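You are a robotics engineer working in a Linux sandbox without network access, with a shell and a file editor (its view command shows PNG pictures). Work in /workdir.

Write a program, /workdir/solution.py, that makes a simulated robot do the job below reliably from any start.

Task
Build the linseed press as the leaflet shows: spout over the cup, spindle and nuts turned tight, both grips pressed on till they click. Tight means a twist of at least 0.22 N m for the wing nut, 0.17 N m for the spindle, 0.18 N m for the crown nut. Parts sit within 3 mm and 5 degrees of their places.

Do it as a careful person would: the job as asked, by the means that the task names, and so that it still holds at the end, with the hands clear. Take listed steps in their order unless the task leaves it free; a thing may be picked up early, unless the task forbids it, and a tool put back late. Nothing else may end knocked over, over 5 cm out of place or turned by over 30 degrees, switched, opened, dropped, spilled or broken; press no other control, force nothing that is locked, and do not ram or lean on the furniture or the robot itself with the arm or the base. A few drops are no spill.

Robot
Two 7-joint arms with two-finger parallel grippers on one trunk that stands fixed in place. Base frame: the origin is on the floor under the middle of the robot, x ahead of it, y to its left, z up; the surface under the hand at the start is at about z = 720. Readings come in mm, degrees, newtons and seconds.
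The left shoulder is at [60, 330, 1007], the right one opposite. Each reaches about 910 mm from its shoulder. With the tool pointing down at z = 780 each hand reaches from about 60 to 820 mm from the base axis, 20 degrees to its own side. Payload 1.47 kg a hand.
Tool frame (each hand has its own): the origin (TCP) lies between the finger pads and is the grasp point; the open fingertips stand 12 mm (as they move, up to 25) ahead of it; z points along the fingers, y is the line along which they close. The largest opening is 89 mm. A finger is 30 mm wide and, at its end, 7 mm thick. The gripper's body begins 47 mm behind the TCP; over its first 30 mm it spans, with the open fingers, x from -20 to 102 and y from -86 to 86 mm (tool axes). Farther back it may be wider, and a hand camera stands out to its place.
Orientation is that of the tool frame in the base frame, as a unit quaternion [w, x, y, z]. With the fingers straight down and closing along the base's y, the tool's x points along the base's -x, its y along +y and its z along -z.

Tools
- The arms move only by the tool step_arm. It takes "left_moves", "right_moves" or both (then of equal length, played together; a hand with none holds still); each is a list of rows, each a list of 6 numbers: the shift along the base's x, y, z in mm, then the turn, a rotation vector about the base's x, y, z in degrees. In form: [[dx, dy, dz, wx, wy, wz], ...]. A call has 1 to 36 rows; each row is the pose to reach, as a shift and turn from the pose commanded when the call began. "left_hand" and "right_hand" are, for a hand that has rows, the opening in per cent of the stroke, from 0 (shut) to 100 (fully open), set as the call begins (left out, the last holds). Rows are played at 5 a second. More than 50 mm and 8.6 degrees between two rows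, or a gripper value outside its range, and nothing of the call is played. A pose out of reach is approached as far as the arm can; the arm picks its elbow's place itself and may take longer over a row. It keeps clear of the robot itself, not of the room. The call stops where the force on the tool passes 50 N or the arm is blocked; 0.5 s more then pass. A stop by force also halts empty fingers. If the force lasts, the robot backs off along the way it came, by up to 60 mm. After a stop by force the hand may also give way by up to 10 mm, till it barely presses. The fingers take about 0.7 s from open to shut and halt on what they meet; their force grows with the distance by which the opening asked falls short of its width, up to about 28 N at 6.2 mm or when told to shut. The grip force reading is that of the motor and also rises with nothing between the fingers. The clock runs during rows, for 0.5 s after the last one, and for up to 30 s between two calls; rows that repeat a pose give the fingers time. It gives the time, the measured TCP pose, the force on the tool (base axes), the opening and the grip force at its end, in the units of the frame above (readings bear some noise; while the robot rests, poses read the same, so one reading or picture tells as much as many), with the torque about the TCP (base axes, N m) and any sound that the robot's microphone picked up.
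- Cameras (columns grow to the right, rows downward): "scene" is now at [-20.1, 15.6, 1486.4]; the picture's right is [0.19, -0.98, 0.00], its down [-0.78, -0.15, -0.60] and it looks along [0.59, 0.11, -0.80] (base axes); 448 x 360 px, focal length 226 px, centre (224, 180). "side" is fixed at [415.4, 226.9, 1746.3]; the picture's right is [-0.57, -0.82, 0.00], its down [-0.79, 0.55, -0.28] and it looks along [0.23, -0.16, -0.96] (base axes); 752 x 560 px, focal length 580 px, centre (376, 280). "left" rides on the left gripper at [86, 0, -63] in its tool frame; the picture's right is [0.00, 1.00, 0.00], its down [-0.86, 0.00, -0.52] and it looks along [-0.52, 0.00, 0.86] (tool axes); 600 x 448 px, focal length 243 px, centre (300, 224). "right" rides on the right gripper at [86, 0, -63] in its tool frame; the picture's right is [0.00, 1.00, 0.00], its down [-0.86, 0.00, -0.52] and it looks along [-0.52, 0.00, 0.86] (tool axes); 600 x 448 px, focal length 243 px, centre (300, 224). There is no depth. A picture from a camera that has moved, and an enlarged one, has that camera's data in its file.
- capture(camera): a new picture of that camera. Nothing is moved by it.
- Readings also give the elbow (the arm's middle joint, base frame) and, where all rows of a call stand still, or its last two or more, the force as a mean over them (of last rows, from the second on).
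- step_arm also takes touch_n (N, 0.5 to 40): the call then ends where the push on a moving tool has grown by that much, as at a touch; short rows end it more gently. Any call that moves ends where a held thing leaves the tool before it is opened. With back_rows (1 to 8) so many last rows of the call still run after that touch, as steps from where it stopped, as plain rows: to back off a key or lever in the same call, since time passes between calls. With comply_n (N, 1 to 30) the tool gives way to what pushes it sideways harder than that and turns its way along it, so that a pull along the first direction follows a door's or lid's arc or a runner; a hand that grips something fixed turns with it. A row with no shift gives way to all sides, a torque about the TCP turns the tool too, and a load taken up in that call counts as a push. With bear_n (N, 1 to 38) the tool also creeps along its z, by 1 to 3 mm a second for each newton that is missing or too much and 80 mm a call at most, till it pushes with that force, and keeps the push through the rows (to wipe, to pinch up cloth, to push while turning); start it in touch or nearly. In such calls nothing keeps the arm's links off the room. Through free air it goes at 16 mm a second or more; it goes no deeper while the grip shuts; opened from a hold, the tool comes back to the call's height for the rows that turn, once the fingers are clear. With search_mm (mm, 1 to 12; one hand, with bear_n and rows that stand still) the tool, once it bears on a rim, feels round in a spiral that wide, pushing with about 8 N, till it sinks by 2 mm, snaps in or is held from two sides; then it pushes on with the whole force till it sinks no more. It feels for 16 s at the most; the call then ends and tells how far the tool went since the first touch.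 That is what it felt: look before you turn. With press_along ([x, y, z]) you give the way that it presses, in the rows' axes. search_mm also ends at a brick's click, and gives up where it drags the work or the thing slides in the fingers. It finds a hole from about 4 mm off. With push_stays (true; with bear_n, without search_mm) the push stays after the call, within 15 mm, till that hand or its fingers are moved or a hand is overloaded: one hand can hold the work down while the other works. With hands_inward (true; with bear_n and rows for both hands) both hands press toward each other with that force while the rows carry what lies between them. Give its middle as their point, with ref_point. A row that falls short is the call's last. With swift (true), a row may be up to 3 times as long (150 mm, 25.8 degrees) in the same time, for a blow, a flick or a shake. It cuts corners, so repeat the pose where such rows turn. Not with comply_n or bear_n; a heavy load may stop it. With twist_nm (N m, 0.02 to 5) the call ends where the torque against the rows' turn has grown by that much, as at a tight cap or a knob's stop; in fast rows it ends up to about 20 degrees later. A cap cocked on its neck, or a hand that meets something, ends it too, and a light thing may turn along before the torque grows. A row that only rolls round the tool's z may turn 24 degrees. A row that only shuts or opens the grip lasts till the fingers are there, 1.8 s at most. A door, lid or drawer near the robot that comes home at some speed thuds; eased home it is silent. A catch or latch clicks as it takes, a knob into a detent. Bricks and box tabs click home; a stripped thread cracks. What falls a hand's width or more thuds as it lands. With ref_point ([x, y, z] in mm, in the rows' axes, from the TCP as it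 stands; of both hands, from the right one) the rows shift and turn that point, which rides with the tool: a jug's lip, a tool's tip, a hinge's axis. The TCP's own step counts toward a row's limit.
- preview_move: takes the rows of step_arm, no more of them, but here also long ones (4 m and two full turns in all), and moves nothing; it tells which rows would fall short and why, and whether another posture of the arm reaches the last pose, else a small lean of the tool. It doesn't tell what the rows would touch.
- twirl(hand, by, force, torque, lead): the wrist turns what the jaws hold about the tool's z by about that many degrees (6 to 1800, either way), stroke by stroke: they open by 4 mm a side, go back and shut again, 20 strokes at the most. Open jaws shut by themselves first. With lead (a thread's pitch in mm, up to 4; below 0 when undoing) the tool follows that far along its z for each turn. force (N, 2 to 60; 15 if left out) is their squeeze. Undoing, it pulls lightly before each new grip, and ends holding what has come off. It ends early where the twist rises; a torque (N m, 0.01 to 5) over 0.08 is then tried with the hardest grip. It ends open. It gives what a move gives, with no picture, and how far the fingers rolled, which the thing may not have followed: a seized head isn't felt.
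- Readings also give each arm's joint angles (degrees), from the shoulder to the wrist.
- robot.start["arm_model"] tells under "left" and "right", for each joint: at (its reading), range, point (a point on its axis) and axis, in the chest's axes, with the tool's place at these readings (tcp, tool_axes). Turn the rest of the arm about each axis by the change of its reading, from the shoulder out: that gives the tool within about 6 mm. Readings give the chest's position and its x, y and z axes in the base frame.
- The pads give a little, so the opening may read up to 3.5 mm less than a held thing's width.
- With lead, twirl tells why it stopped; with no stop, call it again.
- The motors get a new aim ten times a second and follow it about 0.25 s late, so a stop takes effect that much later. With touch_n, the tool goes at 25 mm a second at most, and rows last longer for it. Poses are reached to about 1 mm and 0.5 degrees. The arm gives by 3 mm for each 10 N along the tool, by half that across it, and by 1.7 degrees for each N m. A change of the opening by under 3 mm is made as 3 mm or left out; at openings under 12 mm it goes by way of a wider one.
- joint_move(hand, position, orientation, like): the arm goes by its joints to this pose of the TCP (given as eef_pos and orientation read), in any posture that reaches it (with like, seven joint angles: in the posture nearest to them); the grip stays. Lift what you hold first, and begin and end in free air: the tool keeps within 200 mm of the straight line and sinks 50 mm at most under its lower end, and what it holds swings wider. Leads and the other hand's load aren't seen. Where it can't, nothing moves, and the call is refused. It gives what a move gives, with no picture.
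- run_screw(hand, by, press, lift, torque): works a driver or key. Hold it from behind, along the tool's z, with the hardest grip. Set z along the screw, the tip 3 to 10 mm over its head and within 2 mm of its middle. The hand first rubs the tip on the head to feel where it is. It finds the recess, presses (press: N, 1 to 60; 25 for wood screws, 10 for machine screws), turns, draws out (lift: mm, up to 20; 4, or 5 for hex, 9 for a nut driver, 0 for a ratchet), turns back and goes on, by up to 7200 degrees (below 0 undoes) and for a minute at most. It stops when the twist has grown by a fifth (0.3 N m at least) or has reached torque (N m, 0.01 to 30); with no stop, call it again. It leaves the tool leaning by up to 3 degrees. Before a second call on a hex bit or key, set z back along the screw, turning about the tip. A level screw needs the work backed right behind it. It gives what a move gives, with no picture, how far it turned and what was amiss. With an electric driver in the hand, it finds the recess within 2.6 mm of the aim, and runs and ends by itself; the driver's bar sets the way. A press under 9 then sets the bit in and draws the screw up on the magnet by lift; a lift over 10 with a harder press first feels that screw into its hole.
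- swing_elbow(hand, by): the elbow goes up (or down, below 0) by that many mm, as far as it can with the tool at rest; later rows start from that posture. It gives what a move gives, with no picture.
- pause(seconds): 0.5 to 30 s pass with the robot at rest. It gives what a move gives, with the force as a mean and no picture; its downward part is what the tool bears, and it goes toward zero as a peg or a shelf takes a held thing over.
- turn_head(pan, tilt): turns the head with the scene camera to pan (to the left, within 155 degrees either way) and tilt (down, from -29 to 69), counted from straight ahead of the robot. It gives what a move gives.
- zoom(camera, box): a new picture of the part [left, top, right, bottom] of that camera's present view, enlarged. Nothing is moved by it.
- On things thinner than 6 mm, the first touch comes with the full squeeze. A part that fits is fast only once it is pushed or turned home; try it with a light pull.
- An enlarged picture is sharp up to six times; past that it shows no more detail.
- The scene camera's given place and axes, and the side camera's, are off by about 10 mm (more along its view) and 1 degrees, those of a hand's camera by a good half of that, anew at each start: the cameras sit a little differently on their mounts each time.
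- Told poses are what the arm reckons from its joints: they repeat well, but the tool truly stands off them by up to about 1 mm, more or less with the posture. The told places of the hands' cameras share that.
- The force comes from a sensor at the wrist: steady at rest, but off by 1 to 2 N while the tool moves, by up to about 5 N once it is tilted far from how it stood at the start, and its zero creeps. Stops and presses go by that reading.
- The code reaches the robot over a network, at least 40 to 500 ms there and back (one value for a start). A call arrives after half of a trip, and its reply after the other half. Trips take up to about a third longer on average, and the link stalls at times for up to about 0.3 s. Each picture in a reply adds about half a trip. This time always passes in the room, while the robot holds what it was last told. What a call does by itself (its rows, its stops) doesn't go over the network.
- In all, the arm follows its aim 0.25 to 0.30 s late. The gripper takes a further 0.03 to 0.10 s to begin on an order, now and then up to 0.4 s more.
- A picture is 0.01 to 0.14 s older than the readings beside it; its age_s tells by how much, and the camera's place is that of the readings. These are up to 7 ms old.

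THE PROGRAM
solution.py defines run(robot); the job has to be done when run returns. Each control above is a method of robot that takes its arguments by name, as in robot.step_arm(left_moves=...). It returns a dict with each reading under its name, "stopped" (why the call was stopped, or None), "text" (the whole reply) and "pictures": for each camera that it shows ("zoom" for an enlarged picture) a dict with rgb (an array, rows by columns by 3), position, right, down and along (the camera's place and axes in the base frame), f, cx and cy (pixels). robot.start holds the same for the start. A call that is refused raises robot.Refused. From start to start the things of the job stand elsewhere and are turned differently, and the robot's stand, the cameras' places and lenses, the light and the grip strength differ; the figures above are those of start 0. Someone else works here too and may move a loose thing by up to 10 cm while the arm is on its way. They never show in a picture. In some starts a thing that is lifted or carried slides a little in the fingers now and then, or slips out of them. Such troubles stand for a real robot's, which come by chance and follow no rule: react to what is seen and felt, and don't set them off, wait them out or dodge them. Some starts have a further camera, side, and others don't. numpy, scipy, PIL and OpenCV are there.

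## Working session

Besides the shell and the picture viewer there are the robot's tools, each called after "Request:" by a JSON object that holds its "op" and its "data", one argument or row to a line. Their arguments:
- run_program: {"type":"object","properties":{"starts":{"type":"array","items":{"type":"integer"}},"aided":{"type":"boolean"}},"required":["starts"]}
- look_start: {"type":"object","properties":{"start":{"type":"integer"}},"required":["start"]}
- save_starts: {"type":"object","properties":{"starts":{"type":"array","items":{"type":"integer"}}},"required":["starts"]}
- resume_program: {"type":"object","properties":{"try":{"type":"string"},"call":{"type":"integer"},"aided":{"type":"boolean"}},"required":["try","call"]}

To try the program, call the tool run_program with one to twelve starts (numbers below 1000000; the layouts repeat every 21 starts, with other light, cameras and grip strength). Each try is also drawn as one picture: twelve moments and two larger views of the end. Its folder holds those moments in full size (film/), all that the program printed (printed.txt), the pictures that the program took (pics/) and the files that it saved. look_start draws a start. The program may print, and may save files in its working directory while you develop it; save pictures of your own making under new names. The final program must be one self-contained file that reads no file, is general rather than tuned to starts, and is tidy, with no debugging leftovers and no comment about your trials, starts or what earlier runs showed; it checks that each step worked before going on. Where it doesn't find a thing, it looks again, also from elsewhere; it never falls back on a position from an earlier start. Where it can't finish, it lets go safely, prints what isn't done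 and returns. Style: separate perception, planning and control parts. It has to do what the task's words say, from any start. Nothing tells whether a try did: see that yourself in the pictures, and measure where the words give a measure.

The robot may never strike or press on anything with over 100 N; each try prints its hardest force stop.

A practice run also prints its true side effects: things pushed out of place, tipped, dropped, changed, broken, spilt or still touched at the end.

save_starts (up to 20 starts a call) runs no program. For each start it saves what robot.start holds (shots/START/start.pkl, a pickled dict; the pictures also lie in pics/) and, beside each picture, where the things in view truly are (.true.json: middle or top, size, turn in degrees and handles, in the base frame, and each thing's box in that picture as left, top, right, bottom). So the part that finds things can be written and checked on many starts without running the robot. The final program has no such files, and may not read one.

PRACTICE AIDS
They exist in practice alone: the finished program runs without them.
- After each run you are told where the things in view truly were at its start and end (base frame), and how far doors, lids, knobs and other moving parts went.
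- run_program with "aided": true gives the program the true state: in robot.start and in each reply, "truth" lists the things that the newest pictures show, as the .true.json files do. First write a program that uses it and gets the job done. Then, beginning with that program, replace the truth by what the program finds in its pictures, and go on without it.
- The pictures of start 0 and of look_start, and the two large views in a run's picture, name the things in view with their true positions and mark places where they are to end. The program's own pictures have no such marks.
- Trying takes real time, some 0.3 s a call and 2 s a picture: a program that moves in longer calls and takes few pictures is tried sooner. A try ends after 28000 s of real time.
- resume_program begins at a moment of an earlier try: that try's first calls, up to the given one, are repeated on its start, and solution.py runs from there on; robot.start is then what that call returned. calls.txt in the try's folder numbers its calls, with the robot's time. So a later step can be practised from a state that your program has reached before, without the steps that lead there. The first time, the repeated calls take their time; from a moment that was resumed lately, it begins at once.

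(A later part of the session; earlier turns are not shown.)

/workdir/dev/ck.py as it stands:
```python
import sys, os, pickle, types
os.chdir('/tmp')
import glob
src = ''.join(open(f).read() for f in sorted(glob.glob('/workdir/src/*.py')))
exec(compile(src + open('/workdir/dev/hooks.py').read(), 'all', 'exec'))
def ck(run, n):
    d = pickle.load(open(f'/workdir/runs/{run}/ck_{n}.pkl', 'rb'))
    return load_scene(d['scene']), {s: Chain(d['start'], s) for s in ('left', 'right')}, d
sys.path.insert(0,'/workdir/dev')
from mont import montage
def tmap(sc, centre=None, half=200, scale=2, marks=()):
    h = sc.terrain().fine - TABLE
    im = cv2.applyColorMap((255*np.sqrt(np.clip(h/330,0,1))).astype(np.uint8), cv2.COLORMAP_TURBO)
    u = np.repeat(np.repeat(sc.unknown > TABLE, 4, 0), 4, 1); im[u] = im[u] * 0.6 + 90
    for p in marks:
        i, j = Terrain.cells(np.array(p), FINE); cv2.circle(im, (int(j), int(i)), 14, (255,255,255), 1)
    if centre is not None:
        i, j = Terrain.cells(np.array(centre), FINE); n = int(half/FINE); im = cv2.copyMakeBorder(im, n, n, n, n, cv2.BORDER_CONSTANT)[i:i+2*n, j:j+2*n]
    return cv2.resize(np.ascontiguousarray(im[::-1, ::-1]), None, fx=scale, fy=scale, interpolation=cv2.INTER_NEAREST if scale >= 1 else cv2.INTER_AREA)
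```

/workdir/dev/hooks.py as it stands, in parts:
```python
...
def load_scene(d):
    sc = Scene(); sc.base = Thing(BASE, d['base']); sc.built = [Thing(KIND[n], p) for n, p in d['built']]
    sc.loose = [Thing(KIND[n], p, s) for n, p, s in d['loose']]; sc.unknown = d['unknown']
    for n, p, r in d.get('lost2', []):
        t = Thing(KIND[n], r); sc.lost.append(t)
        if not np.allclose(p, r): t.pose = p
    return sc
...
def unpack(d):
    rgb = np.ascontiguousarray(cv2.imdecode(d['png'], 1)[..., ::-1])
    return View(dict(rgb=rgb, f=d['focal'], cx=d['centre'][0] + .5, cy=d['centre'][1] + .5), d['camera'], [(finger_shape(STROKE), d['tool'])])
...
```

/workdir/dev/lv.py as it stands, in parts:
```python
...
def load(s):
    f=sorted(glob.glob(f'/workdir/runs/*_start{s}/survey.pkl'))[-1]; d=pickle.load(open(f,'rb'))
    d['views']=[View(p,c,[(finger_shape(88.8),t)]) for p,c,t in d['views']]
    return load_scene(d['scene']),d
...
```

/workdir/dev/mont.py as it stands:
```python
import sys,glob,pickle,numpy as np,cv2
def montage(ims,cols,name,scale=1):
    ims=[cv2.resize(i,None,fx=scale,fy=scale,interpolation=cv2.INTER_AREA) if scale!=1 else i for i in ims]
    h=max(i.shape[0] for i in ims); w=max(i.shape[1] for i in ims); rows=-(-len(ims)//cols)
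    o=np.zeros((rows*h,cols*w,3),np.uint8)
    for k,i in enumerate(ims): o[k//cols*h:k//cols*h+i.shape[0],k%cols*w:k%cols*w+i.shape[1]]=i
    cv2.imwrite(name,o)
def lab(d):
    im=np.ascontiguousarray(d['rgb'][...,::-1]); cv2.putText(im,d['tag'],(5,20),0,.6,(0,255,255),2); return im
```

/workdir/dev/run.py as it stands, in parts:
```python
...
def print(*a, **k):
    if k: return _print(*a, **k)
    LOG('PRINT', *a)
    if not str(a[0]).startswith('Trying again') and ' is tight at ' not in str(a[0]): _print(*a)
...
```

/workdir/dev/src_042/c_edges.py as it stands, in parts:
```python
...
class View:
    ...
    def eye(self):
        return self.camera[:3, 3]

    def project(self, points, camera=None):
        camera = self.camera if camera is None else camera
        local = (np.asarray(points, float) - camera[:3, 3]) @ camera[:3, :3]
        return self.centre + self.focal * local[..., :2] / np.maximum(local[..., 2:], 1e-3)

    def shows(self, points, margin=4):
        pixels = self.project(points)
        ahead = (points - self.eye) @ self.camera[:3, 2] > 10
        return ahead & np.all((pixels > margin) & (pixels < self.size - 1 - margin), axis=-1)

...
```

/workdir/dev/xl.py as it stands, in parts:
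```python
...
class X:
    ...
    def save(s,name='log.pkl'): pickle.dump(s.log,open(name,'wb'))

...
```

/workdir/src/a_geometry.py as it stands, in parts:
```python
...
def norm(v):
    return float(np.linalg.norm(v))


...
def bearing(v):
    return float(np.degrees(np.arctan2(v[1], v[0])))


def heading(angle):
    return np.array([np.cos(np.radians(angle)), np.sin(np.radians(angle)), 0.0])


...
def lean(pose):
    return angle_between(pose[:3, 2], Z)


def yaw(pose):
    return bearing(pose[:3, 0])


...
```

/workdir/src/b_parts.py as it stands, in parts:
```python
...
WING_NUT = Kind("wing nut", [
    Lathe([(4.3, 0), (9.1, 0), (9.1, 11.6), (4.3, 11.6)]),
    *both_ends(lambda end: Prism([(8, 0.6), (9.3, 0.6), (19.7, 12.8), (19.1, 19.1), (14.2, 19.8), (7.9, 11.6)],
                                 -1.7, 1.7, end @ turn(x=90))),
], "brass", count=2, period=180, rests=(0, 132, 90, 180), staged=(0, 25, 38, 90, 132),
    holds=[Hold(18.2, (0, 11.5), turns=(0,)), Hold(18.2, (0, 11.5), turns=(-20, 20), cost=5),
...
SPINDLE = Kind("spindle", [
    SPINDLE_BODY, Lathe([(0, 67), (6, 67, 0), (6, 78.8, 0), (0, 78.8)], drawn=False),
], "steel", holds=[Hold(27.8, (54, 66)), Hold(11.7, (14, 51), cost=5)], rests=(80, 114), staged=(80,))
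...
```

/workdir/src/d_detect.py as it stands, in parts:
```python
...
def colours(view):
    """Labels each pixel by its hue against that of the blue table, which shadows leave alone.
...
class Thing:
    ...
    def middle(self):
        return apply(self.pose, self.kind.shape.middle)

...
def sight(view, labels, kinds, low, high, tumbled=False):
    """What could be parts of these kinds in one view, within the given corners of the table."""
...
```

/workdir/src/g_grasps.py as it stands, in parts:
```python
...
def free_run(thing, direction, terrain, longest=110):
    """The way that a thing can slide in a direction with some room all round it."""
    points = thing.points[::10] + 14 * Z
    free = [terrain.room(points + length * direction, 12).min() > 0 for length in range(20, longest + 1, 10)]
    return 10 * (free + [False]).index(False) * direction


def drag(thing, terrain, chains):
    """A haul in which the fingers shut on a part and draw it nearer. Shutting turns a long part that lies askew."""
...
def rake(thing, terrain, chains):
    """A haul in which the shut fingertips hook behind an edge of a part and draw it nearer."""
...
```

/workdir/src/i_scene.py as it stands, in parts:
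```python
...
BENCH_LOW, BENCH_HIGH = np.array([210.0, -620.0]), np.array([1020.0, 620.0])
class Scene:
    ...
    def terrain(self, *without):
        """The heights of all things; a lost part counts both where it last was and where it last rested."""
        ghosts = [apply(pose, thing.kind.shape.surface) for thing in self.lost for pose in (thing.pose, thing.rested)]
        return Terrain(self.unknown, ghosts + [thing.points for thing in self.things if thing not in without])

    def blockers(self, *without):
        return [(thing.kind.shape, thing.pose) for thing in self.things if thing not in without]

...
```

```bash
cd /workdir; N=30 W=200 ./lg 046_start220 0 576 'TROUBLE|spindle' | tail -12; ls runs/046_start220/ck_*  | tr '\n' ' ' | sed 's/runs\/046_start220\///g'; cat > /tmp/t1.py <<'E'
exec(open('/workdir/dev/ck.py').read())
sc,ch,d=ck('046_start220',738)
for t in sc.loose: print(t.kind.name,t.middle.round(),round(lean(t.pose)),round(yaw(t.pose)))
sp=[t for t in sc.loose+sc.lost if t.kind is SPINDLE][0]
cv2.imwrite('/tmp/map.png',tmap(sc,sp.middle[:2]-(80,0),260,2))
E
python3 /tmp/t1.py; python3 - <<'E'
from PIL import Image
a=Image.open('/tmp/m.png');b=Image.open('/tmp/map.png');c=Image.open('/workdir/runs/046_start220/film/'+sorted(__import__('os').listdir('/workdir/runs/046_start220/film'))[-1])
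im=Image.new('RGB',(1440,270+b.size[1]));im.paste(a.crop((0,0,1440,270)),(0,0));im.paste(b,(0,270));im.paste(c.resize((740,595)),(700,270));im.save('/tmp/m2.png')
E
```

```text
[551] PLAN spindle 0.5s (right 20.2 lean 55 55 tcp [18.0 0.0 46.0] w 27.8 from [821.0 -179.0 724.0] to [821.0 -179.0 724.0] 80 43.8 43.8)
[555] FIT look_at spindle 0.80 n=236 at [846.4 -187.7 723.6] d [-0.7 0.4 -0.6] w [0. -0. -0.7]
[555] FIT look_at spindle 0.80 n=236 at [846.4 -187.7 723.6] d [0. -0. -0.1] w [-0.1 0. -0.]
[575] FIT identify spindle spot [847.04 -142.41 720.] 0.75 n=371 mid [860.16 -147.81 729.63] lean 79
[575] PLAN spindle 0.2s None
[575] PLAN spindle 0.7s None
[575] PLAN spindle 0.7s None
[575] PLAN spindle 0.7s None
[575] PLAN spindle 0.7s None
[575] PLAN spindle 0.7s None
[575] PLAN spindle 0.7s (right 47.0 lean 32 32 tcp [-21.0 0.0 75.0] w 27.8 from [869.0 -192.0 724.0] to [869.0 -192.0 724.0] 79 34.8 34.8)
[575] PLAN spindle 0.7s (right 34.0 lean 56 56 tcp [18.0 0.0 46.0] w 27.8 from [833.0 -184.0 724.0] to [833.0 -184.0 724.0] 79 43.8 43.8)
ck_1015.pkl ck_1045.pkl ck_1075.pkl ck_108.pkl ck_1105.pkl ck_1135.pkl ck_1165.pkl ck_1169.pkl ck_131.pkl ck_155.pkl ck_182.pkl ck_208.pkl ck_235.pkl ck_258.pkl ck_281.pkl ck_305.pkl ck_328.pkl ck_350.pkl ck_447.pkl ck_46.pkl ck_551.pkl ck_66.pkl ck_738.pkl ck_87.pkl ck_955.pkl ck_985.pkl crown nut [617. 282. 730.] 0 0
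grip [571. 120. 731.] 90 46
grip [ 453. -166.  731.] 90 -176
rack [ 745. -276.  746.] 0 87
bar [ 373. -143.  734.] 0 115
spindle [ 867. -155.  732.] 80 151
```

View /tmp/m2.png

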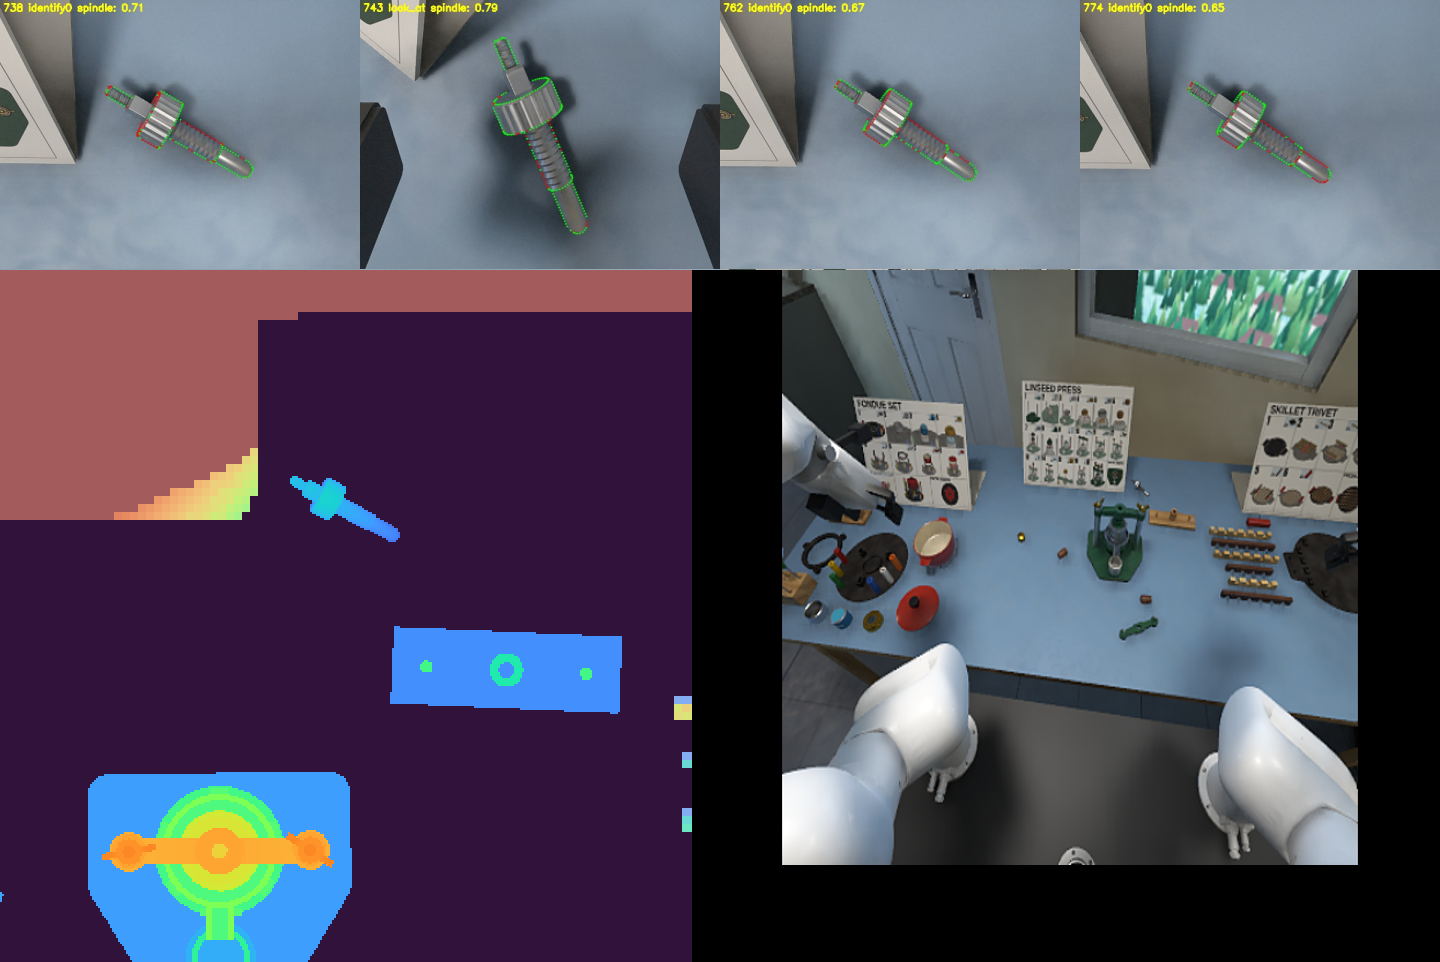

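```bash
cd /workdir; cat > /tmp/t1.py <<'E'
exec(open('/workdir/dev/ck.py').read())
for n in (46,350,447,551,738):
    sc,ch,d=ck('046_start220',n)
    print(n,[(t.middle.round().tolist(),round(lean(t.pose)),round(yaw(t.pose))) for t in sc.loose if t.kind is SPINDLE])
sc,ch,d=ck('046_start220',551)
sp=[t for t in sc.loose+sc.lost if t.kind is SPINDLE][0]
others=sc.terrain(sp)
for a in range(90,271,15): print(a,norm(free_run(sp,heading(a),others)),end='; ')
print(); print(bearing(sp.middle-ch['right'].shoulder))
print(drag(sp,sc.terrain,ch)); print(rake(sp,sc.terrain,ch))
E
python3 /tmp/t1.py; sed -n '/^SPINDLE/,/^BAR/p' src/b_parts.py; sed -n '1,/^Haul/p' src/g_grasps.py
```

```text
46 [([848.0, -143.0, 732.0], 80, -180)]
350 [([848.0, -143.0, 732.0], 80, -180)]
447 [([848.0, -143.0, 732.0], 80, -180)]
551 [([848.0, -143.0, 732.0], 80, -180)]
738 [([867.0, -155.0, 732.0], 80, 151)]
90 0.0; 105 30.000000000000004; 120 100.0; 135 99.99999999999999; 150 100.00000000000001; 165 100.0; 180 40.0; 195 40.0; 210 40.0; 225 60.0; 240 70.0; 255 99.99999999999999; 270 100.0; 
13.364496578777207
Haul(side='right', pose=array([[   0.34,    0.81,    0.48,  846.11],
       [   0.46,   -0.59,    0.66, -144.99],
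       [   0.82,    0.  ,   -0.57,  749.61],
       [   0.  ,    0.  ,    0.  ,    1.  ]]), opening=88.8, way=array([0., 0., 0.]))
Haul(side='right', pose=array([[   0.84,    0.23,    0.49,  864.05],
       [   0.2 ,   -0.97,    0.12, -158.68],
       [   0.5 ,    0.  ,   -0.87,  751.9 ],
       [   0.  ,    0.  ,    0.  ,    1.  ]]), opening=0, way=array([-38.92,  -9.25,  -0.  ]))
SPINDLE_BODY = Lathe([(0, 0), (3, 0), (4.8, 3.1, 0), (4.8, 23, 0), (5.85, 23), (5.85, 53, 0), (12.8, 53, 0),
                      (13.8, 54.1), (13.8, 66.1, 0), (12.8, 67.2), (2.9, 67.2, 0), (2.9, 90.2, 0), (2, 91.5),
                      (0, 91.5)])
SPINDLE = Kind("spindle", [
    SPINDLE_BODY, Lathe([(0, 67), (6, 67, 0), (6, 78.8, 0), (0, 78.8)], drawn=False),
], "steel", holds=[Hold(27.8, (54, 66)), Hold(11.7, (14, 51), cost=5)], rests=(80, 114), staged=(80,))
SPINDLE_WITH_DRIVE = Shape(SPINDLE_BODY, block((-5.9, 5.9), (-3.9, 3.9), (67.2, 78.6)))

BAR = Kind("bar", [


# =============================================================================
# Planning: grasps that suit a part both where it lies and where it is to go
# =============================================================================

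TILTS = (0, 10, 20, 30, 45, 60, 75, 90, 98, 105, 120, 135, 150, 165, 180)  # of the fingers against the part's axis
PICK_GAPS = (8.0, 3.5)  # mm between each finger and the part on the way in
RELEASE_GAPS = (6.0, 3.0)
LEAN_COST = 0.07  # per degree that the tool leans


class Grasp:
    """A tool pose in a part's frame. overhang leads from where the pads press to the part's middle."""

    def __init__(self, pose, width, cost=0.0, overhang=np.zeros(3)):
        self.pose, self.width, self.cost, self.overhang = pose, width, cost, overhang

    def opening(self, gap):
        return min(self.width + 2 * gap, STROKE)


def fits_in_hand(points, width):
    """Whether a part with these points in the tool frame touches the pads only."""
    x, y, z = np.abs(points[:, 0]), np.abs(points[:, 1]), points[:, 2]
    on_fingers = (x < 18) & (z < fingertip(width) + 1) & (y > width / 2 + 0.3)
    on_palm = (x < 105) & (y < 55) & (z < -42)
    return not np.any(on_fingers | on_palm)


@functools.cache
def grasps(kind, hold, tilt):
    """The ways to close the pads on a hold with the fingers tilted that far from pointing down its axis."""
    flip = turn(y=180 * (tilt > 90))
    tilt = min(tilt, 180 - tilt)
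    tip, (bottom, top) = fingertip(hold.width), sorted(flip[2, 2] * np.array(hold.span))
    line = np.column_stack([np.zeros((40, 2)), np.linspace(bottom, top, 40)])
    points = thinned(kind.shape.surface, 2.5)
    found = []
    for signed in {tilt, -tilt}:
        axes = turn(y=signed) @ DOWN
        ends = apply(axes, [(x, 0, z) for x in (-TIP_X, TIP_X) for z in (tip - TIP_RADIUS, tip - 36)])
        ahead = -np.sign(signed) or 1
        beyonds = (9, 12, 15.8, 22, 3.7 + 23.2 * np.cos(np.radians(tilt))) if tilt else (15.8,)
        for lowest, beyond in itertools.product(np.arange(bottom - 7, top - 2.9, 2), beyonds):
            sideways = ahead * (beyond - TIP_RADIUS - (ahead * ends[:, 0]).max())
            pose = moved(axes, (sideways, 0, lowest + TIP_RADIUS - ends[:, 2].min()))
            x, _, z = apply(inverse(pose), line).T
            on_pad = (np.abs(x) < PAD_HALF - 1.5) & (z < tip - PAD_SETBACK) & (z > tip - PAD_LENGTH)
            length = on_pad.mean() * (top - bottom)
            if length < min(3.5, 0.5 * (top - bottom)):
                continue
            depth = tip - z[on_pad].min()
            cost = (hold.cost + 4 * (1 - min(length / min(top - bottom, 18), 1)) + 0.08 * abs(x[on_pad].mean())
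                    + 0.5 * max(min(12, top - bottom + 3) - depth, 0) + 0.02 * depth)
            for angle in hold.turns if kind.period else (0,):
                place = hold.place @ turn(z=angle) @ shift(y=hold.wall) @ flip
                grasp = Grasp(place @ pose, hold.width, cost, kind.shape.middle - apply(place, line[on_pad].mean(0)))
                if fits_in_hand(apply(inverse(grasp.pose), points), hold.width):
                    found.append(grasp)
    return found


def alike(period, pose):
    """All poses in which a part with that period is the same as in this one."""
    return [pose @ turn(z=angle) for angle in range(0, 360, period or 15)]


class Site:
    """One end of a transfer: the poses that the part may have there, and the rise from which the hand comes down.

    steepest limits the lean of the tool, and slant the sine of the angle by which the closing line is off level.
    short is how far over its pose the part may be let go.
    """

    def __init__(self, poses, rise, gaps, costs=0.0, steepest=76.0, slant=0.55, short=0.0):
        self.poses, self.rise, self.gaps = np.array(poses), rise, gaps
        self.steepest, self.slant, self.short = steepest, slant, short
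        self.costs = np.broadcast_to(costs, len(self.poses))

    def rate(self, chain, candidates, terrain, budgets):
        """For each grasp: its least cost here, the part's pose for that, and how far the fingers may open."""
        tools = self.poses[None] @ np.array([grasp.pose for grasp in candidates])[:, None]
        tools[..., 2, 3] += self.short
        leans = arccos(-tools[..., 2, 2])
        slants = np.abs(tools[..., 2, 1])
        overhangs = np.einsum("pab,gb->gpa", self.poses[:, :2, :3], np.array([grasp.overhang for grasp in candidates]))
        costs = self.costs + LEAN_COST * leans + 25 * slants + 0.07 * np.linalg.norm(overhangs, axis=2)
        costs[(leans > self.steepest) | (slants > self.slant) | (costs > budgets[:, None])] = np.inf
        width, (wide, narrow) = candidates[0].width, map(candidates[0].opening, self.gaps)

        def add(rating):
            left = costs < budgets[:, None]
            costs[~left] = np.inf
            if left.any():
                costs[left] += rating(tools[left])

        def reach(poses):
            angles, strain = chain.solve(poses)
            return np.where(chain.links_clear(angles, terrain), strain / 2, np.inf)

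        def crowding(poses):
            rating = np.where(hand_clear(poses, (width, narrow), terrain), 2.5, np.inf)
            rating[rating == 2.5] -= 1.5 * hand_clear(poses[rating == 2.5], (width, narrow), terrain, 1)
            rating[rating == 1.0] -= hand_clear(poses[rating == 1.0], (width, wide), terrain, 1)
            return rating

        finger = FINGER_CLOUD[::9] + np.float32([0, width / 2, fingertip(width)])
        add(lambda poses: np.where(terrain.clear(poses, finger, FINGER_MARGINS[0]), 0, np.inf))
        add(reach)
        add(lambda poses: reach(shift(z=self.rise) @ poses))
        add(crowding)
        rows, best = np.arange(len(candidates)), costs.argmin(1)
        roomy = np.isfinite(costs[rows, best])
        roomy[roomy] = hand_clear(tools[rows, best][roomy], (width, wide), terrain)
        return costs[rows, best], self.poses[best], np.where(roomy, wide, narrow)


Transfer = collections.namedtuple("Transfer", "cost side grasp source pick_opening target release_opening")


def plan_transfer(kind, source, target, terrain, chains, budget=60.0, handles=()):
    """The cheapest way for one hand to take the part from one site to the other, or None."""
    best, holds = None, [*kind.holds, *handles]
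    leans = {hold: [np.unique(np.round([lean(pose @ hold.place) for pose in site.poses[::5]]))
                    for site in (source, target)] for hold in holds}

    def least_cost(tilt, hold):
        off = [np.abs(tilt - angles).min() for angles in leans[hold]]
        return hold.cost + LEAN_COST * sum(off) if off[0] <= source.steepest and off[1] <= target.steepest else np.inf

    for tilt, hold, side in sorted(itertools.product(TILTS, holds, chains), key=lambda way: least_cost(*way[:2])):
        if least_cost(tilt, hold) >= budget:
            break
        candidates = grasps(kind, hold, tilt)
        costs = np.array([grasp.cost for grasp in candidates])
        ends = []
        for site in (source, target):
            keep = np.flatnonzero(costs < budget)
            candidates, costs, ends = [candidates[k] for k in keep], costs[keep], [values[keep] for values in ends]
            if candidates:
                more, *end = site.rate(chains[side], candidates, terrain, budget - costs)
                costs, ends = costs + more, ends + end
        if candidates and costs.min() < budget:
            k = costs.argmin()
            budget = costs[k]
            best = Transfer(budget, side, candidates[k], *(values[k] for values in ends))
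    return best


def picking_site(thing, terrain):
    """Where a part lies, and how far it has to rise to come clear of a peg or rod that it may be on."""
    kind, points = thing.kind, thing.points[::10]
    poses = alike(kind.period, thing.pose)
    if kind.two_ended and lean(thing.pose) > 30:
        poses += alike(kind.period, thing.pose @ shift(z=kind.shape.high[2]) @ turn(x=180))
    return Site(poses, max(55.0, 30 - terrain.room(points, 1.5).min()), PICK_GAPS)


def staging_site(thing, terrain, righting=False):
    """Bare spots in easy reach of both hands, with poses that lean no more than the part does, or (righting) less."""
    kind = thing.kind
    bare = cv2.distanceTransform((terrain.coarse < TABLE + 1).astype(np.uint8), cv2.DIST_L2, 5) * COARSE
    spots = np.mgrid[340:640:15, -300:301:15].reshape(2, -1).T.astype(float)
    room = bare[terrain.cells(spots, COARSE)] - kind.shape.radius
    away = np.linalg.norm(spots - thing.middle[:2], axis=1)
    costs = (0.08 * np.maximum(70 - room, 0) + 0.012 * np.linalg.norm((spots - (480, 0)) * (1, 0.7), axis=1)
             + 0.004 * away + np.where((room < 12) | (away < 60), np.inf, 0))
    rests = [rest for rest in kind.staged if rest < lean(thing.pose) + (-15 if righting else 20)] or kind.staged[:1]
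    poses, pose_costs = [], []
    for _ in range(4):
        best = costs.argmin()
        for rest in rests:
            for angle in range(0, 360 if rest else kind.period or 1, 30):
                pose = kind.resting(*spots[best], angle, rest)
                variants = alike(kind.period, pose)
                poses += variants
                pose_costs += [costs[best] + 0.15 * rest + 3 * pose[0, 2] * (rest > 45)] * len(variants)
        costs[np.linalg.norm(spots - spots[best], axis=1) < 90] = np.inf
    return Site(poses, 30, RELEASE_GAPS, np.array(pose_costs), slant=0.66)


def fingertips_at(point, opening, angles, leans=(0,)):
    """Tool poses that bring the lowest part of the fingertips to a point."""
    poses = []
    for tilt, angle in itertools.product(leans, angles):
        axes = turn(z=angle) @ turn(y=tilt) @ DOWN
        corner = apply(axes, (-TIP_X * np.sign(tilt), 0, fingertip(opening) - TIP_RADIUS))
        poses.append(moved(axes, point + TIP_RADIUS * Z - corner))
    return np.array(poses)


def best_reach(poses, costs, opening, terrain, chains, ways=((0, 0, 40),)):
    """The side and the index of the cheapest pose that a hand can take, and can go on from by each of the ways.

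    None if there is no such pose.
    """
    options = []
    for side, chain in chains.items():
        totals = np.zeros(len(poses)) + (costs[side] if isinstance(costs, dict) else costs)
        for way in ((0, 0, 0), *ways):
            left = np.isfinite(totals)
            if left.any():
                ends = poses[left]
                ends[:, :3, 3] += np.broadcast_to(way, (len(poses), 3))[left]
                angles, strain = chain.solve(ends)
                clear = np.isfinite(strain) & chain.links_clear(angles, terrain)
                clear[clear] = hand_clear(ends[clear], (opening,), terrain)
                totals[left] += np.where(clear, strain, np.inf)
        options.append((totals.min(), side, int(totals.argmin())))
    return min(options)[1:] if np.isfinite(min(options)[0]) else None


# The hand comes down to pose at that opening, shuts, and goes by way over the table.
Haul = collections.namedtuple("Haul", "side pose opening way")
```

```bash
cd /workdir; N=60 W=200 ./lg 046_start214 440 820 'TROUBLE|STEP|PLAN.*\(|heard|HINTS|identify|look_at |TAKE_STOCK'; sed -n '/^class Scene/,/def look_at(/p' src/i_scene.py
```

```text
[474] =========== STEP 14 wing nut cpu 55 wall 1392
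[474] PLAN wing nut 0.1s (right 5.4 lean 0 0 tcp [0.0 0.0 26.0] w 18.2 from [660.0 -419.0 720.0] to [561.0 -122.0 883.0] 0 34.2 30.2)
[478] FIT look_at wing nut 0.41 n=336 at [661.3 -418.3 721.7] d [1.1 0.5 1.7] w [0. 0. 12.1]
[478] TROUBLE the wing nut is not where it was
[486] FIT identify wing nut spot [660.25 -418.78 720.] NONE
[492] TAKE_STOCK {wing nut: 1}
[492] HINTS [[660.0 -449.0 720.0] [569.0 -449.0 720.0] [660.0 -485.0 720.0] [569.0 -485.0 720.0] [660.0 -521.0 720.0]]
[498] FIT identify wing nut spot [659.92 -448.93 720.] NONE
[504] FIT identify wing nut spot [568.72 -449.2 720.] NONE
[510] FIT identify wing nut spot [660.26 -484.94 720.] NONE
[537] TAKE_STOCK {wing nut: 1}
[537] HINTS [[521.0 -64.0 780.0] [473.0 138.0 720.0] [538.0 -81.0 777.0] [563.0 -118.0 882.0] [486.0 -55.0 738.0]]
[544] FIT identify wing nut spot [520.55 -63.82 780.] NONE
[550] FIT identify wing nut spot [472.75 138.37 720.] NONE
[556] FIT identify wing nut spot [537.86 -81.11 777.] NONE
[556] TROUBLE the wing nut is nowhere to be seen
[564] FIT identify wing nut spot [660.25 -418.78 720.] NONE
[570] TAKE_STOCK {wing nut: 1}
[570] HINTS [[569.0 -489.0 720.0] [660.0 -521.0 720.0] [569.0 -522.0 720.0] [568.0 -417.0 720.0] [568.0 -558.0 720.0]]
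[576] FIT identify wing nut spot [569.15 -488.9 720.] NONE
[582] FIT identify wing nut spot [660.02 -521.37 720.] NONE
[588] FIT identify wing nut spot [568.55 -522.09 720.] NONE
[615] TAKE_STOCK {wing nut: 1}
[615] HINTS [[876.0 -54.0 720.0] [802.0 -75.0 720.0] [828.0 96.0 720.0] [415.0 -324.0 720.0] [937.0 -31.0 720.0]]
[623] FIT identify wing nut spot [876.29 -53.88 720.] NONE
[629] FIT identify wing nut spot [801.97 -74.88 720.] NONE
[636] FIT identify wing nut spot [827.78 95.6 720.] NONE
[636] TROUBLE the wing nut is nowhere to be seen
[645] FIT identify wing nut spot [660.25 -418.78 720.] NONE
[651] TAKE_STOCK {wing nut: 1}
[651] HINTS [[569.0 -416.0 720.0] [661.0 -557.0 720.0] [661.0 -416.0 720.0] [661.0 -593.0 720.0] [483.0 -466.0 720.0]]
[657] FIT identify wing nut spot [569.37 -415.95 720.] NONE
[663] FIT identify wing nut spot [661.08 -557.33 720.] NONE
[669] FIT identify wing nut spot [660.6 -416.04 720.] NONE
[696] TAKE_STOCK {wing nut: 1}
[696] HINTS [[844.0 16.0 720.0] [488.0 -52.0 738.0] [554.0 -127.0 885.0] [886.0 15.0 720.0] [917.0 -35.0 720.0]]
[704] FIT identify wing nut spot [843.58 15.63 720.] NONE
[711] FIT identify wing nut spot [488.48 -52.02 738.] NONE
[717] FIT identify wing nut spot [554.28 -127.08 885.] NONE
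[717] TROUBLE the wing nut is nowhere to be seen
[725] FIT identify wing nut spot [660.25 -418.78 720.] NONE
[731] TAKE_STOCK {wing nut: 1}
[731] HINTS [[569.0 -558.0 720.0] [661.0 -594.0 720.0] [482.0 -467.0 720.0] [569.0 -594.0 720.0] [483.0 -501.0 720.0]]
[737] FIT identify wing nut spot [569. -558.28 720.] NONE
[743] FIT identify wing nut spot [660.59 -594.17 720.] NONE
[749] FIT identify wing nut spot [481.88 -467.1 720.] NONE
[776] TAKE_STOCK {wing nut: 1}
[776] HINTS [[416.0 -321.0 720.0] [848.0 -109.0 720.0] [923.0 55.0 720.0] [909.0 6.0 720.0] [591.0 -40.0 777.0]]
[783] FIT identify wing nut spot [415.86 -321.41 720.] 0.86 n=485 mid [416.77 -320.41 729.64] lean 0
[783] PLAN wing nut 0.1s (right 4.7 lean 0 0 tcp [0.0 0.0 26.0] w 18.2 from [417.0 -320.0 720.0] to [561.0 -122.0 883.0] 0 34.2 30.2)
[786] FIT look_at wing nut 0.76 n=369 at [418.3 -320.6 722.3] d [1.5 -0.2 2.3] w [0. -0. 0.]
class Scene:
    """The base with the parts built onto it, the things that lie about, and the unknown rest.

    lost lists the parts that have to be sought.
    """

    def __init__(self):
        self.base = None
        self.built = []
        self.loose = []
        self.lost = []
        self.unknown = np.full(np.round((MAP_HIGH - MAP_LOW) / COARSE).astype(int), TABLE + TALLEST, np.float32)

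    @property
    def things(self):
        return [self.base] * bool(self.base) + self.built + self.loose

    def terrain(self, *without):
        """The heights of all things; a lost part counts both where it last was and where it last rested."""
        ghosts = [apply(pose, thing.kind.shape.surface) for thing in self.lost for pose in (thing.pose, thing.rested)]
        return Terrain(self.unknown, ghosts + [thing.points for thing in self.things if thing not in without])

    def blockers(self, *without):
        return [(thing.kind.shape, thing.pose) for thing in self.things if thing not in without]

    def missing(self):
        """How many things of each kind are not accounted for."""
        counts = {kind: kind.count - sum(thing.kind is kind for thing in self.things) for kind in KINDS}
        return {kind: count for kind, count in counts.items() if count > 0}

    def add(self, thing):
        """Notes a loose thing, in the place of the unknown lump that it may have been."""
        self.loose.append(thing)
        points = thing.points
        ground = np.zeros(self.unknown.shape, np.uint8)
        ground[Terrain.cells(points, COARSE)] = 1
        self.unknown[(cv2.dilate(ground, np.ones((7, 7))) > 0) & (self.unknown < points[:, 2].max() + 40)] = TABLE

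    def lose(self, thing):
        for things in (self.loose, self.built):
            if thing in things:
                things.remove(thing)
        self.lost.append(thing)

    def move_base(self, pose):
        before = self.base.pose
        self.base.rest_at(pose)
        for thing in self.built:
            thing.rest_at(self.base.pose @ inverse(before) @ thing.pose)

    def is_cluttered(self, spot):
        return self.unknown[Terrain.cells(spot, COARSE)] > TABLE

    def score_in(self, views, thing):
        """How well the best of the views bears a thing out, or None if none of them has it in sight."""
        scores = []
        for view in views:
            if view.shows(apply(thing.pose, thing.kind.shape.corners)).all():
                piece = view.around(thing.points[::20], 25)
                piece.blockers = view.blockers[:1] + self.blockers(thing)
                if piece.hidden(thing.points[::40]).mean() < 0.4:
                    scores.append(refine([piece], thing.kind.shape, thing.pose, (2, 2, 1, 0, 0, 0)).score)
        return max(scores, default=None)

    def take_stock(self, views, except_for=None, least=0.4):
        """Forgets the things that are gone from their places, and adds the missing ones that the views show."""
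        self.loose = [thing for thing in self.loose if (self.score_in(views, thing) or 1) > 0.42]
        wanted = {kind: count for kind, count in self.missing().items() if kind is not except_for}
        candidates = []
        for view in views:
            view.blockers[1:] = self.blockers()
            candidates += sight(view, colours(view), list(wanted), BENCH_LOW, BENCH_HIGH)
        for thing in choose(candidates, wanted, self.things, least):
            if thing.kind is BASE:
                self.base = thing
            else:
                self.add(thing)
            if thing.kind is RACK:
                pillars = [Thing(PILLAR, thing.pose @ shift(x, 0, RACK_TOP)) for x in (-RACK_PEG_X, RACK_PEG_X)]
                pillars.sort(key=lambda pillar: -(self.score_in(views, pillar) or 0))
                self.loose += pillars[:self.missing().get(PILLAR, 0)]

    def hints(self, views, lost):
        """The spots at which the views show something like a lost part, likeliest first."""
        found, kind = [], lost.kind
        for view in views:
            view.blockers[1:] = self.blockers()
            things = sight(view, colours(view), [kind], BENCH_LOW, BENCH_HIGH, tumbled=True)
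            found += [(8 * (0.65 - thing.score), np.append(thing.middle[:2], TABLE))
                      for thing in things if thing.score > 0.4]
            found += [(cost, spot) for cost, spot in strays(view, kind, self.things)
                      if np.all(np.clip(spot[:2], BENCH_LOW, BENCH_HIGH) == spot[:2])]

        def doubt(entry):
            cost, spot = entry
            cost += 1.5 * sum(norm(spot - other) < 20 for other in lost.dead_ends)
            if lost.convincing:
                return cost + 2 * self.is_cluttered(spot) + norm((spot - lost.middle)[:2]) / 250
            return cost + norm((spot - self.base.middle)[:2]) / 250

        spots = []
        for _, spot in sorted(found, key=doubt):
            if all(norm(spot - other) > 20 for other in spots):
                spots.append(spot)
        return spots

    def look_at(self, eye, thing):
```

```bash
cd /workdir; ls runs/046_start214/stock_* | head -3; N=8 W=200 ./lg 046_start214 0 75 'TAKE_STOCK|CALIB'; sed -n '/^def sight(/,/^def identify/p' src/d_detect.py; sed -n '/^def strays/,/^def /p' src/*.py | head -50; cat dev/cands.py
```

```text
runs/046_start214/stock_46.pkl
runs/046_start214/stock_492.pkl
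runs/046_start214/stock_537.pkl
[13] CALIBRATE 0.81
[29] CALIBRATE 0.83
[46] TAKE_STOCK {wing nut: 1}
[74] TAKE_STOCK {wing nut: 1}
[74] TAKE_STOCK {}
def sight(view, labels, kinds, low, high, tumbled=False):
    """What could be parts of these kinds in one view, within the given corners of the table."""
    seen = np.array([view.on_level(corner, TABLE) for corner in itertools.product(*zip((0, 0), view.size))])
    if np.all((seen - view.eye) @ view.camera[:3, 2] > 0):
        low, high = np.maximum(low, seen.min(0)[:2]), np.minimum(high, seen.max(0)[:2])
    if np.any(np.subtract(high, low) < 30):
        return []
    labels = labels.copy()
    things = []
    for kind in kinds:
        rests = kind.rests if tumbled else kind.rests[:kind.usual]
        certain, tries = [], (2 + kind.count) * (1 + tumbled)
        for match, poses in proposals(view, labels, kind, rests, low, high):
            if not tries or len(certain) == kind.count:
                break
            if any(Thing(kind, poses[0]).overlaps(other) for other in certain):
                continue
            tries -= 1
            piece = view.around(np.vstack([apply(pose, kind.shape.corners) for pose in poses]), 30)
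            fit = locate(piece, kind.shape, poses, 15, on_table_slack(kind, poses[0]), keep=2)
            whole = view.shows(apply(fit.pose, kind.shape.surface[::50])).mean()
            middle = apply(fit.pose, kind.shape.middle)
            level = middle[2] + poses[0][2, 3] - fit.pose[2, 3]
            pose = moved(fit.pose, view.on_level(view.project(middle), level) - middle)
            things.append(Thing(kind, pose, float((fit.score + 0.5 * match) / 1.5 * min(1, 0.4 + 0.7 * whole))))
            if things[-1].score > 0.7:
                labels[silhouette(view, kind.shape, fit.pose, 2.5)] = COLOURS.index("unseen")
                certain.append(things[-1])
    return things


def choose(candidates, wanted, taken, least):
    """The likeliest candidates with at least that score that leave each other room, as many of each kind as wanted.

    A candidate counts for more where several views agree on it, and for less far off the base.
    """
    bases = [thing for thing in (*taken, *sorted(candidates, key=lambda thing: -thing.score)) if thing.kind is BASE]

    def support(thing):
        scores = sorted((other.score for other in candidates if other.kind is thing.kind
                         and norm(other.middle - thing.middle) < 5 and other is not thing), reverse=True)
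        astray = max(norm(thing.middle - bases[0].middle) - KIT_RADIUS, 0) if bases else 0
        return thing.score + 0.15 * min(sum(scores[:1]), thing.score) - 0.001 * astray

    chosen = []
    for thing in sorted(candidates, key=support, reverse=True):
        if (thing.score > least and sum(other.kind is thing.kind for other in chosen) < wanted.get(thing.kind, 0)
                and not any(thing.overlaps(other) for other in (*taken, *chosen))):
            chosen.append(thing)
    return chosen


def colour_share(view, kind, pose):
    """Whether enough of what a part would cover has its colour, from 0 to 1."""
    if kind.colour == "steel":
        return 1.0
    points = apply(pose, kind.shape.surface[::25])
    points = points[view.shows(points) & ~view.hidden(points)]
    if not len(points):
        return 0.0
    red, green, blue = view.sample(view.project(points), view.rgb)[:, :3].astype(float).T + 4
    own = green > 0.98 * blue if kind.colour == "green" else red > 0.98 * blue
    return min(1.0, 2 * own.mean())


def strays(view, kind, things):
    """Patches of a part's colour that none of the things accounts for: how unlike the part each is, and where."""
    bare = copy.copy(view)
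    bare.blockers = view.blockers[:1]
    own = likeness(kind)[colours(bare)] > 0.8
    covered = np.zeros(own.shape, bool)
    for thing in things:
        mask = silhouette(view, thing.kind.shape, thing.pose, 3)
        covered |= mask
        if thing.kind.colour == kind.colour or (thing.kind.colour, kind.colour) == ("brass", "steel"):
            own &= ~mask
        elif thing.kind is BASE and kind.colour == "steel":
            own &= ~silhouette(view, Shape(*BASE.shape.solids[1:3]), thing.pose, 3)
    grain = disc(int(2.5 / view.pixel_size(view.on_level(view.size / 2, TABLE))) | 1)
    own = cv2.morphologyEx(cv2.morphologyEx(own.astype(np.uint8), cv2.MORPH_CLOSE, grain), cv2.MORPH_OPEN, grain)
    count, patches, facts, centres = cv2.connectedComponentsWithStats(own)
    usual = np.count_nonzero(stencil(kind, kind.rests[0], 0)[0]) * PLAN_CELL ** 2
    found = []
    for k in range(1, count):
        ratio = facts[k, cv2.CC_STAT_AREA] * view.pixel_size(view.on_level(centres[k], TABLE)) ** 2 / usual
        if 0.15 < ratio < 5:
            ray = np.array([view.on_level(centres[k], z) for z in np.arange(TABLE, TABLE + 260, 3)])
            found.append((abs(np.log(ratio)) + 0.6 * covered[patches == k].mean(), ray[np.argmin(view.hidden(ray))]))
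    return found


def identify(views, kind, spot, guesses=()):
def strays(view, kind, things):
    """Patches of a part's colour that none of the things accounts for: how unlike the part each is, and where."""
    bare = copy.copy(view)
    bare.blockers = view.blockers[:1]
    own = likeness(kind)[colours(bare)] > 0.8
    covered = np.zeros(own.shape, bool)
    for thing in things:
        mask = silhouette(view, thing.kind.shape, thing.pose, 3)
        covered |= mask
        if thing.kind.colour == kind.colour or (thing.kind.colour, kind.colour) == ("brass", "steel"):
            own &= ~mask
        elif thing.kind is BASE and kind.colour == "steel":
            own &= ~silhouette(view, Shape(*BASE.shape.solids[1:3]), thing.pose, 3)
    grain = disc(int(2.5 / view.pixel_size(view.on_level(view.size / 2, TABLE))) | 1)
    own = cv2.morphologyEx(cv2.morphologyEx(own.astype(np.uint8), cv2.MORPH_CLOSE, grain), cv2.MORPH_OPEN, grain)
    count, patches, facts, centres = cv2.connectedComponentsWithStats(own)
    usual = np.count_nonzero(stencil(kind, kind.rests[0], 0)[0]) * PLAN_CELL ** 2
    found = []
    for k in range(1, count):
        ratio = facts[k, cv2.CC_STAT_AREA] * view.pixel_size(view.on_level(centres[k], TABLE)) ** 2 / usual
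        if 0.15 < ratio < 5:
            ray = np.array([view.on_level(centres[k], z) for z in np.arange(TABLE, TABLE + 260, 3)])
            found.append((abs(np.log(ratio)) + 0.6 * covered[patches == k].mean(), ray[np.argmin(view.hidden(ray))]))
    return found


def identify(views, kind, spot, guesses=()):
exec(open('/workdir/dev/pics.py').read())
REF=pickle.load(open('/workdir/dev/refs.pkl','rb'))
for run in sys.argv[1].split(','):
    run='039_start'+run if '_' not in run else run
    sharp, whole, d = survey_views(run); ref=REF[int(run.split('start')[1])%21]; base=ref[0][1][:2,3]
    C=[t for v in sharp for t in sight(v,colours(v),KINDS,BENCH_LOW,BENCH_HIGH)]
    mids=[(k,apply(p,KIND[k].shape.middle)) for k,p in ref]
    out=[]
    for kind in KINDS[:-1]:
        tr=[max([t.score for t in C if t.kind is kind and norm((t.middle-m)[:2])<10],default=0) for k,m in mids if k==kind.name]
        fl=[t for t in C if t.kind is kind and all(norm((t.middle-m)[:2])>KIND[k].shape.radius for k,m in mids)]
        f=max(fl,key=lambda t:t.score,default=None)
        if min(tr)<.62 or (f and f.score>min(tr)-.12): out.append(f"{kind.name} {min(tr):.2f}" + (f" vs {f.score:.2f}@{norm(f.middle[:2]-base):.0f}" if f else ''))
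    print(run[4:],'; '.join(out),flush=True)
```

```bash
cd /workdir; cat > /tmp/t2.py <<'E'
exec(open('/workdir/dev/ck.py').read())
d=pickle.load(open('/workdir/runs/046_start214/stock_74.pkl','rb'))
views=[unpack(v) for v in d['views']]; sc=load_scene(d['scene'])
ims=[]
for i,v in enumerate(views):
    v.blockers[1:]=sc.blockers()
    C=sight(v,colours(v),[WING_NUT],BENCH_LOW,BENCH_HIGH)
    print(i,v.eye.round(),[(t.middle[:2].round().tolist(),round(t.score,2)) for t in C], v.project(np.array([418,-321,730.])).round(), v.size)
    if v.shows(np.array([[418,-321,730.]]))[0]: ims.append(cv2.resize(v.rgb[...,::-1],None,fx=.6,fy=.6,interpolation=cv2.INTER_AREA))
cv2.imwrite('/tmp/m.png',np.hstack(ims[:2]))
print([(t.kind.name,t.middle[:2].round().tolist(),round(t.score,2)) for t in sc.loose if t.kind is WING_NUT])
E
python3 /tmp/t2.py;  sed -n '/^def stencil/,/^def on_table_slack/p' src/d_detect.py; grep -n "KIT_RADIUS =\|BENCH_LOW.*=" src/*.py
```

```text
0 [ 748.  244. 1169.] [] [1433.  962.] [1200  896]
1 [ 756. -244. 1172.] [([660.0, -590.0], 0.46), ([483.0, -588.0], 0.48), ([663.0, -419.0], 0.39), ([663.0, -450.0], 0.38)] [725. 964.] [1200  896]
2 [ 438.  245. 1169.] [] [1572.  502.] [1200  896]
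3 [ 445. -244. 1171.] [([491.0, -556.0], 0.38), ([665.0, -520.0], 0.39), ([489.0, -451.0], 0.37), ([493.0, -553.0], 0.42)] [739. 510.] [1200  896]
4 [ 699.  313. 1169.] [] [1563.  900.] [1200  896]
5 [ 706. -313. 1172.] [([662.0, -417.0], 0.4), ([485.0, -586.0], 0.45), ([663.0, -483.0], 0.38), ([573.0, -417.0], 0.39)] [624. 901.] [1200  896]
6 [ 388.  314. 1169.] [] [1724.  413.] [1200  896]
7 [ 396. -313. 1172.] [([490.0, -450.0], 0.38), ([490.0, -573.0], 0.38), ([490.0, -553.0], 0.44), ([490.0, -513.0], 0.4)] [621. 428.] [1200  896]
[('wing nut', [382.0, -1.0], 0.84)]
def stencil(kind, rest, angle):
    """A part seen from above: weights that add up to 1 on it, the same round it, and its mean height."""
    points = apply(kind.resting(0, 0, angle, rest), kind.shape.surface)
    half = int(np.abs(points[:, :2]).max() / PLAN_CELL) + 7
    tops = np.zeros((2 * half + 1, 2 * half + 1), np.float32)
    np.maximum.at(tops, tuple(np.round(points[:, :2] / PLAN_CELL).astype(int).T + half), points[:, 2])
    body = (tops > 0).astype(np.uint8)
    away = cv2.distanceTransform(1 - body, cv2.DIST_L2, 3) * PLAN_CELL
    around = (away > 3) & (away < 11)
    return *((mask / mask.sum()).astype(np.float32) for mask in (body, around)), float(points[:, 2].mean())


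def proposals(view, labels, kind, rests, low, high):
    """Poses at which a patch of the part's colour, with bare table round it, has about its size and form."""
    found = []
    for rest in rests:
        angles = kind.headings(rest, 10 if np.ptp(kind.shape.corners, axis=0).max() > 70 else 20)
        plan = from_above(view, labels, stencil(kind, rest, angles[0])[2], low, high)
        own = likeness(kind)[plan]
        crowd = 0.5 * own + np.array([name not in ("table", "edge", "unseen") for name in COLOURS], np.float32)[plan]
        answers = np.array([
            cv2.filter2D(own, -1, body, borderType=cv2.BORDER_CONSTANT) - cv2.filter2D(crowd, -1, around)
            for body, around, _ in (stencil(kind, rest, angle) for angle in angles)])
        best = answers.max(0)
        for i, j in zip(*np.nonzero((best >= cv2.dilate(best, np.ones((13, 13)))) & (best > 0.18))):
            x, y = low[0] + PLAN_CELL * i, low[1] + PLAN_CELL * j
            likely = [k for k in np.argsort(-answers[:, i, j])[:6] if answers[k, i, j] > best[i, j] - 0.15]
            found.append((float(best[i, j]), [kind.resting(x, y, angles[k], rest) for k in likely]))
    return sorted(found, key=lambda entry: -entry[0])


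def on_table_slack(kind, pose, height=1.5):
src/d_detect.py:10:KIT_RADIUS = 430.0  # mm round the base within which its parts are expected
src/i_scene.py:7:BENCH_LOW, BENCH_HIGH = np.array([210.0, -620.0]), np.array([1020.0, 620.0])
src/i_scene.py:97:            things = sight(view, colours(view), [kind], BENCH_LOW, BENCH_HIGH, tumbled=True)
src/i_scene.py:101:                      if np.all(np.clip(spot[:2], BENCH_LOW, BENCH_HIGH) == spot[:2])]
```

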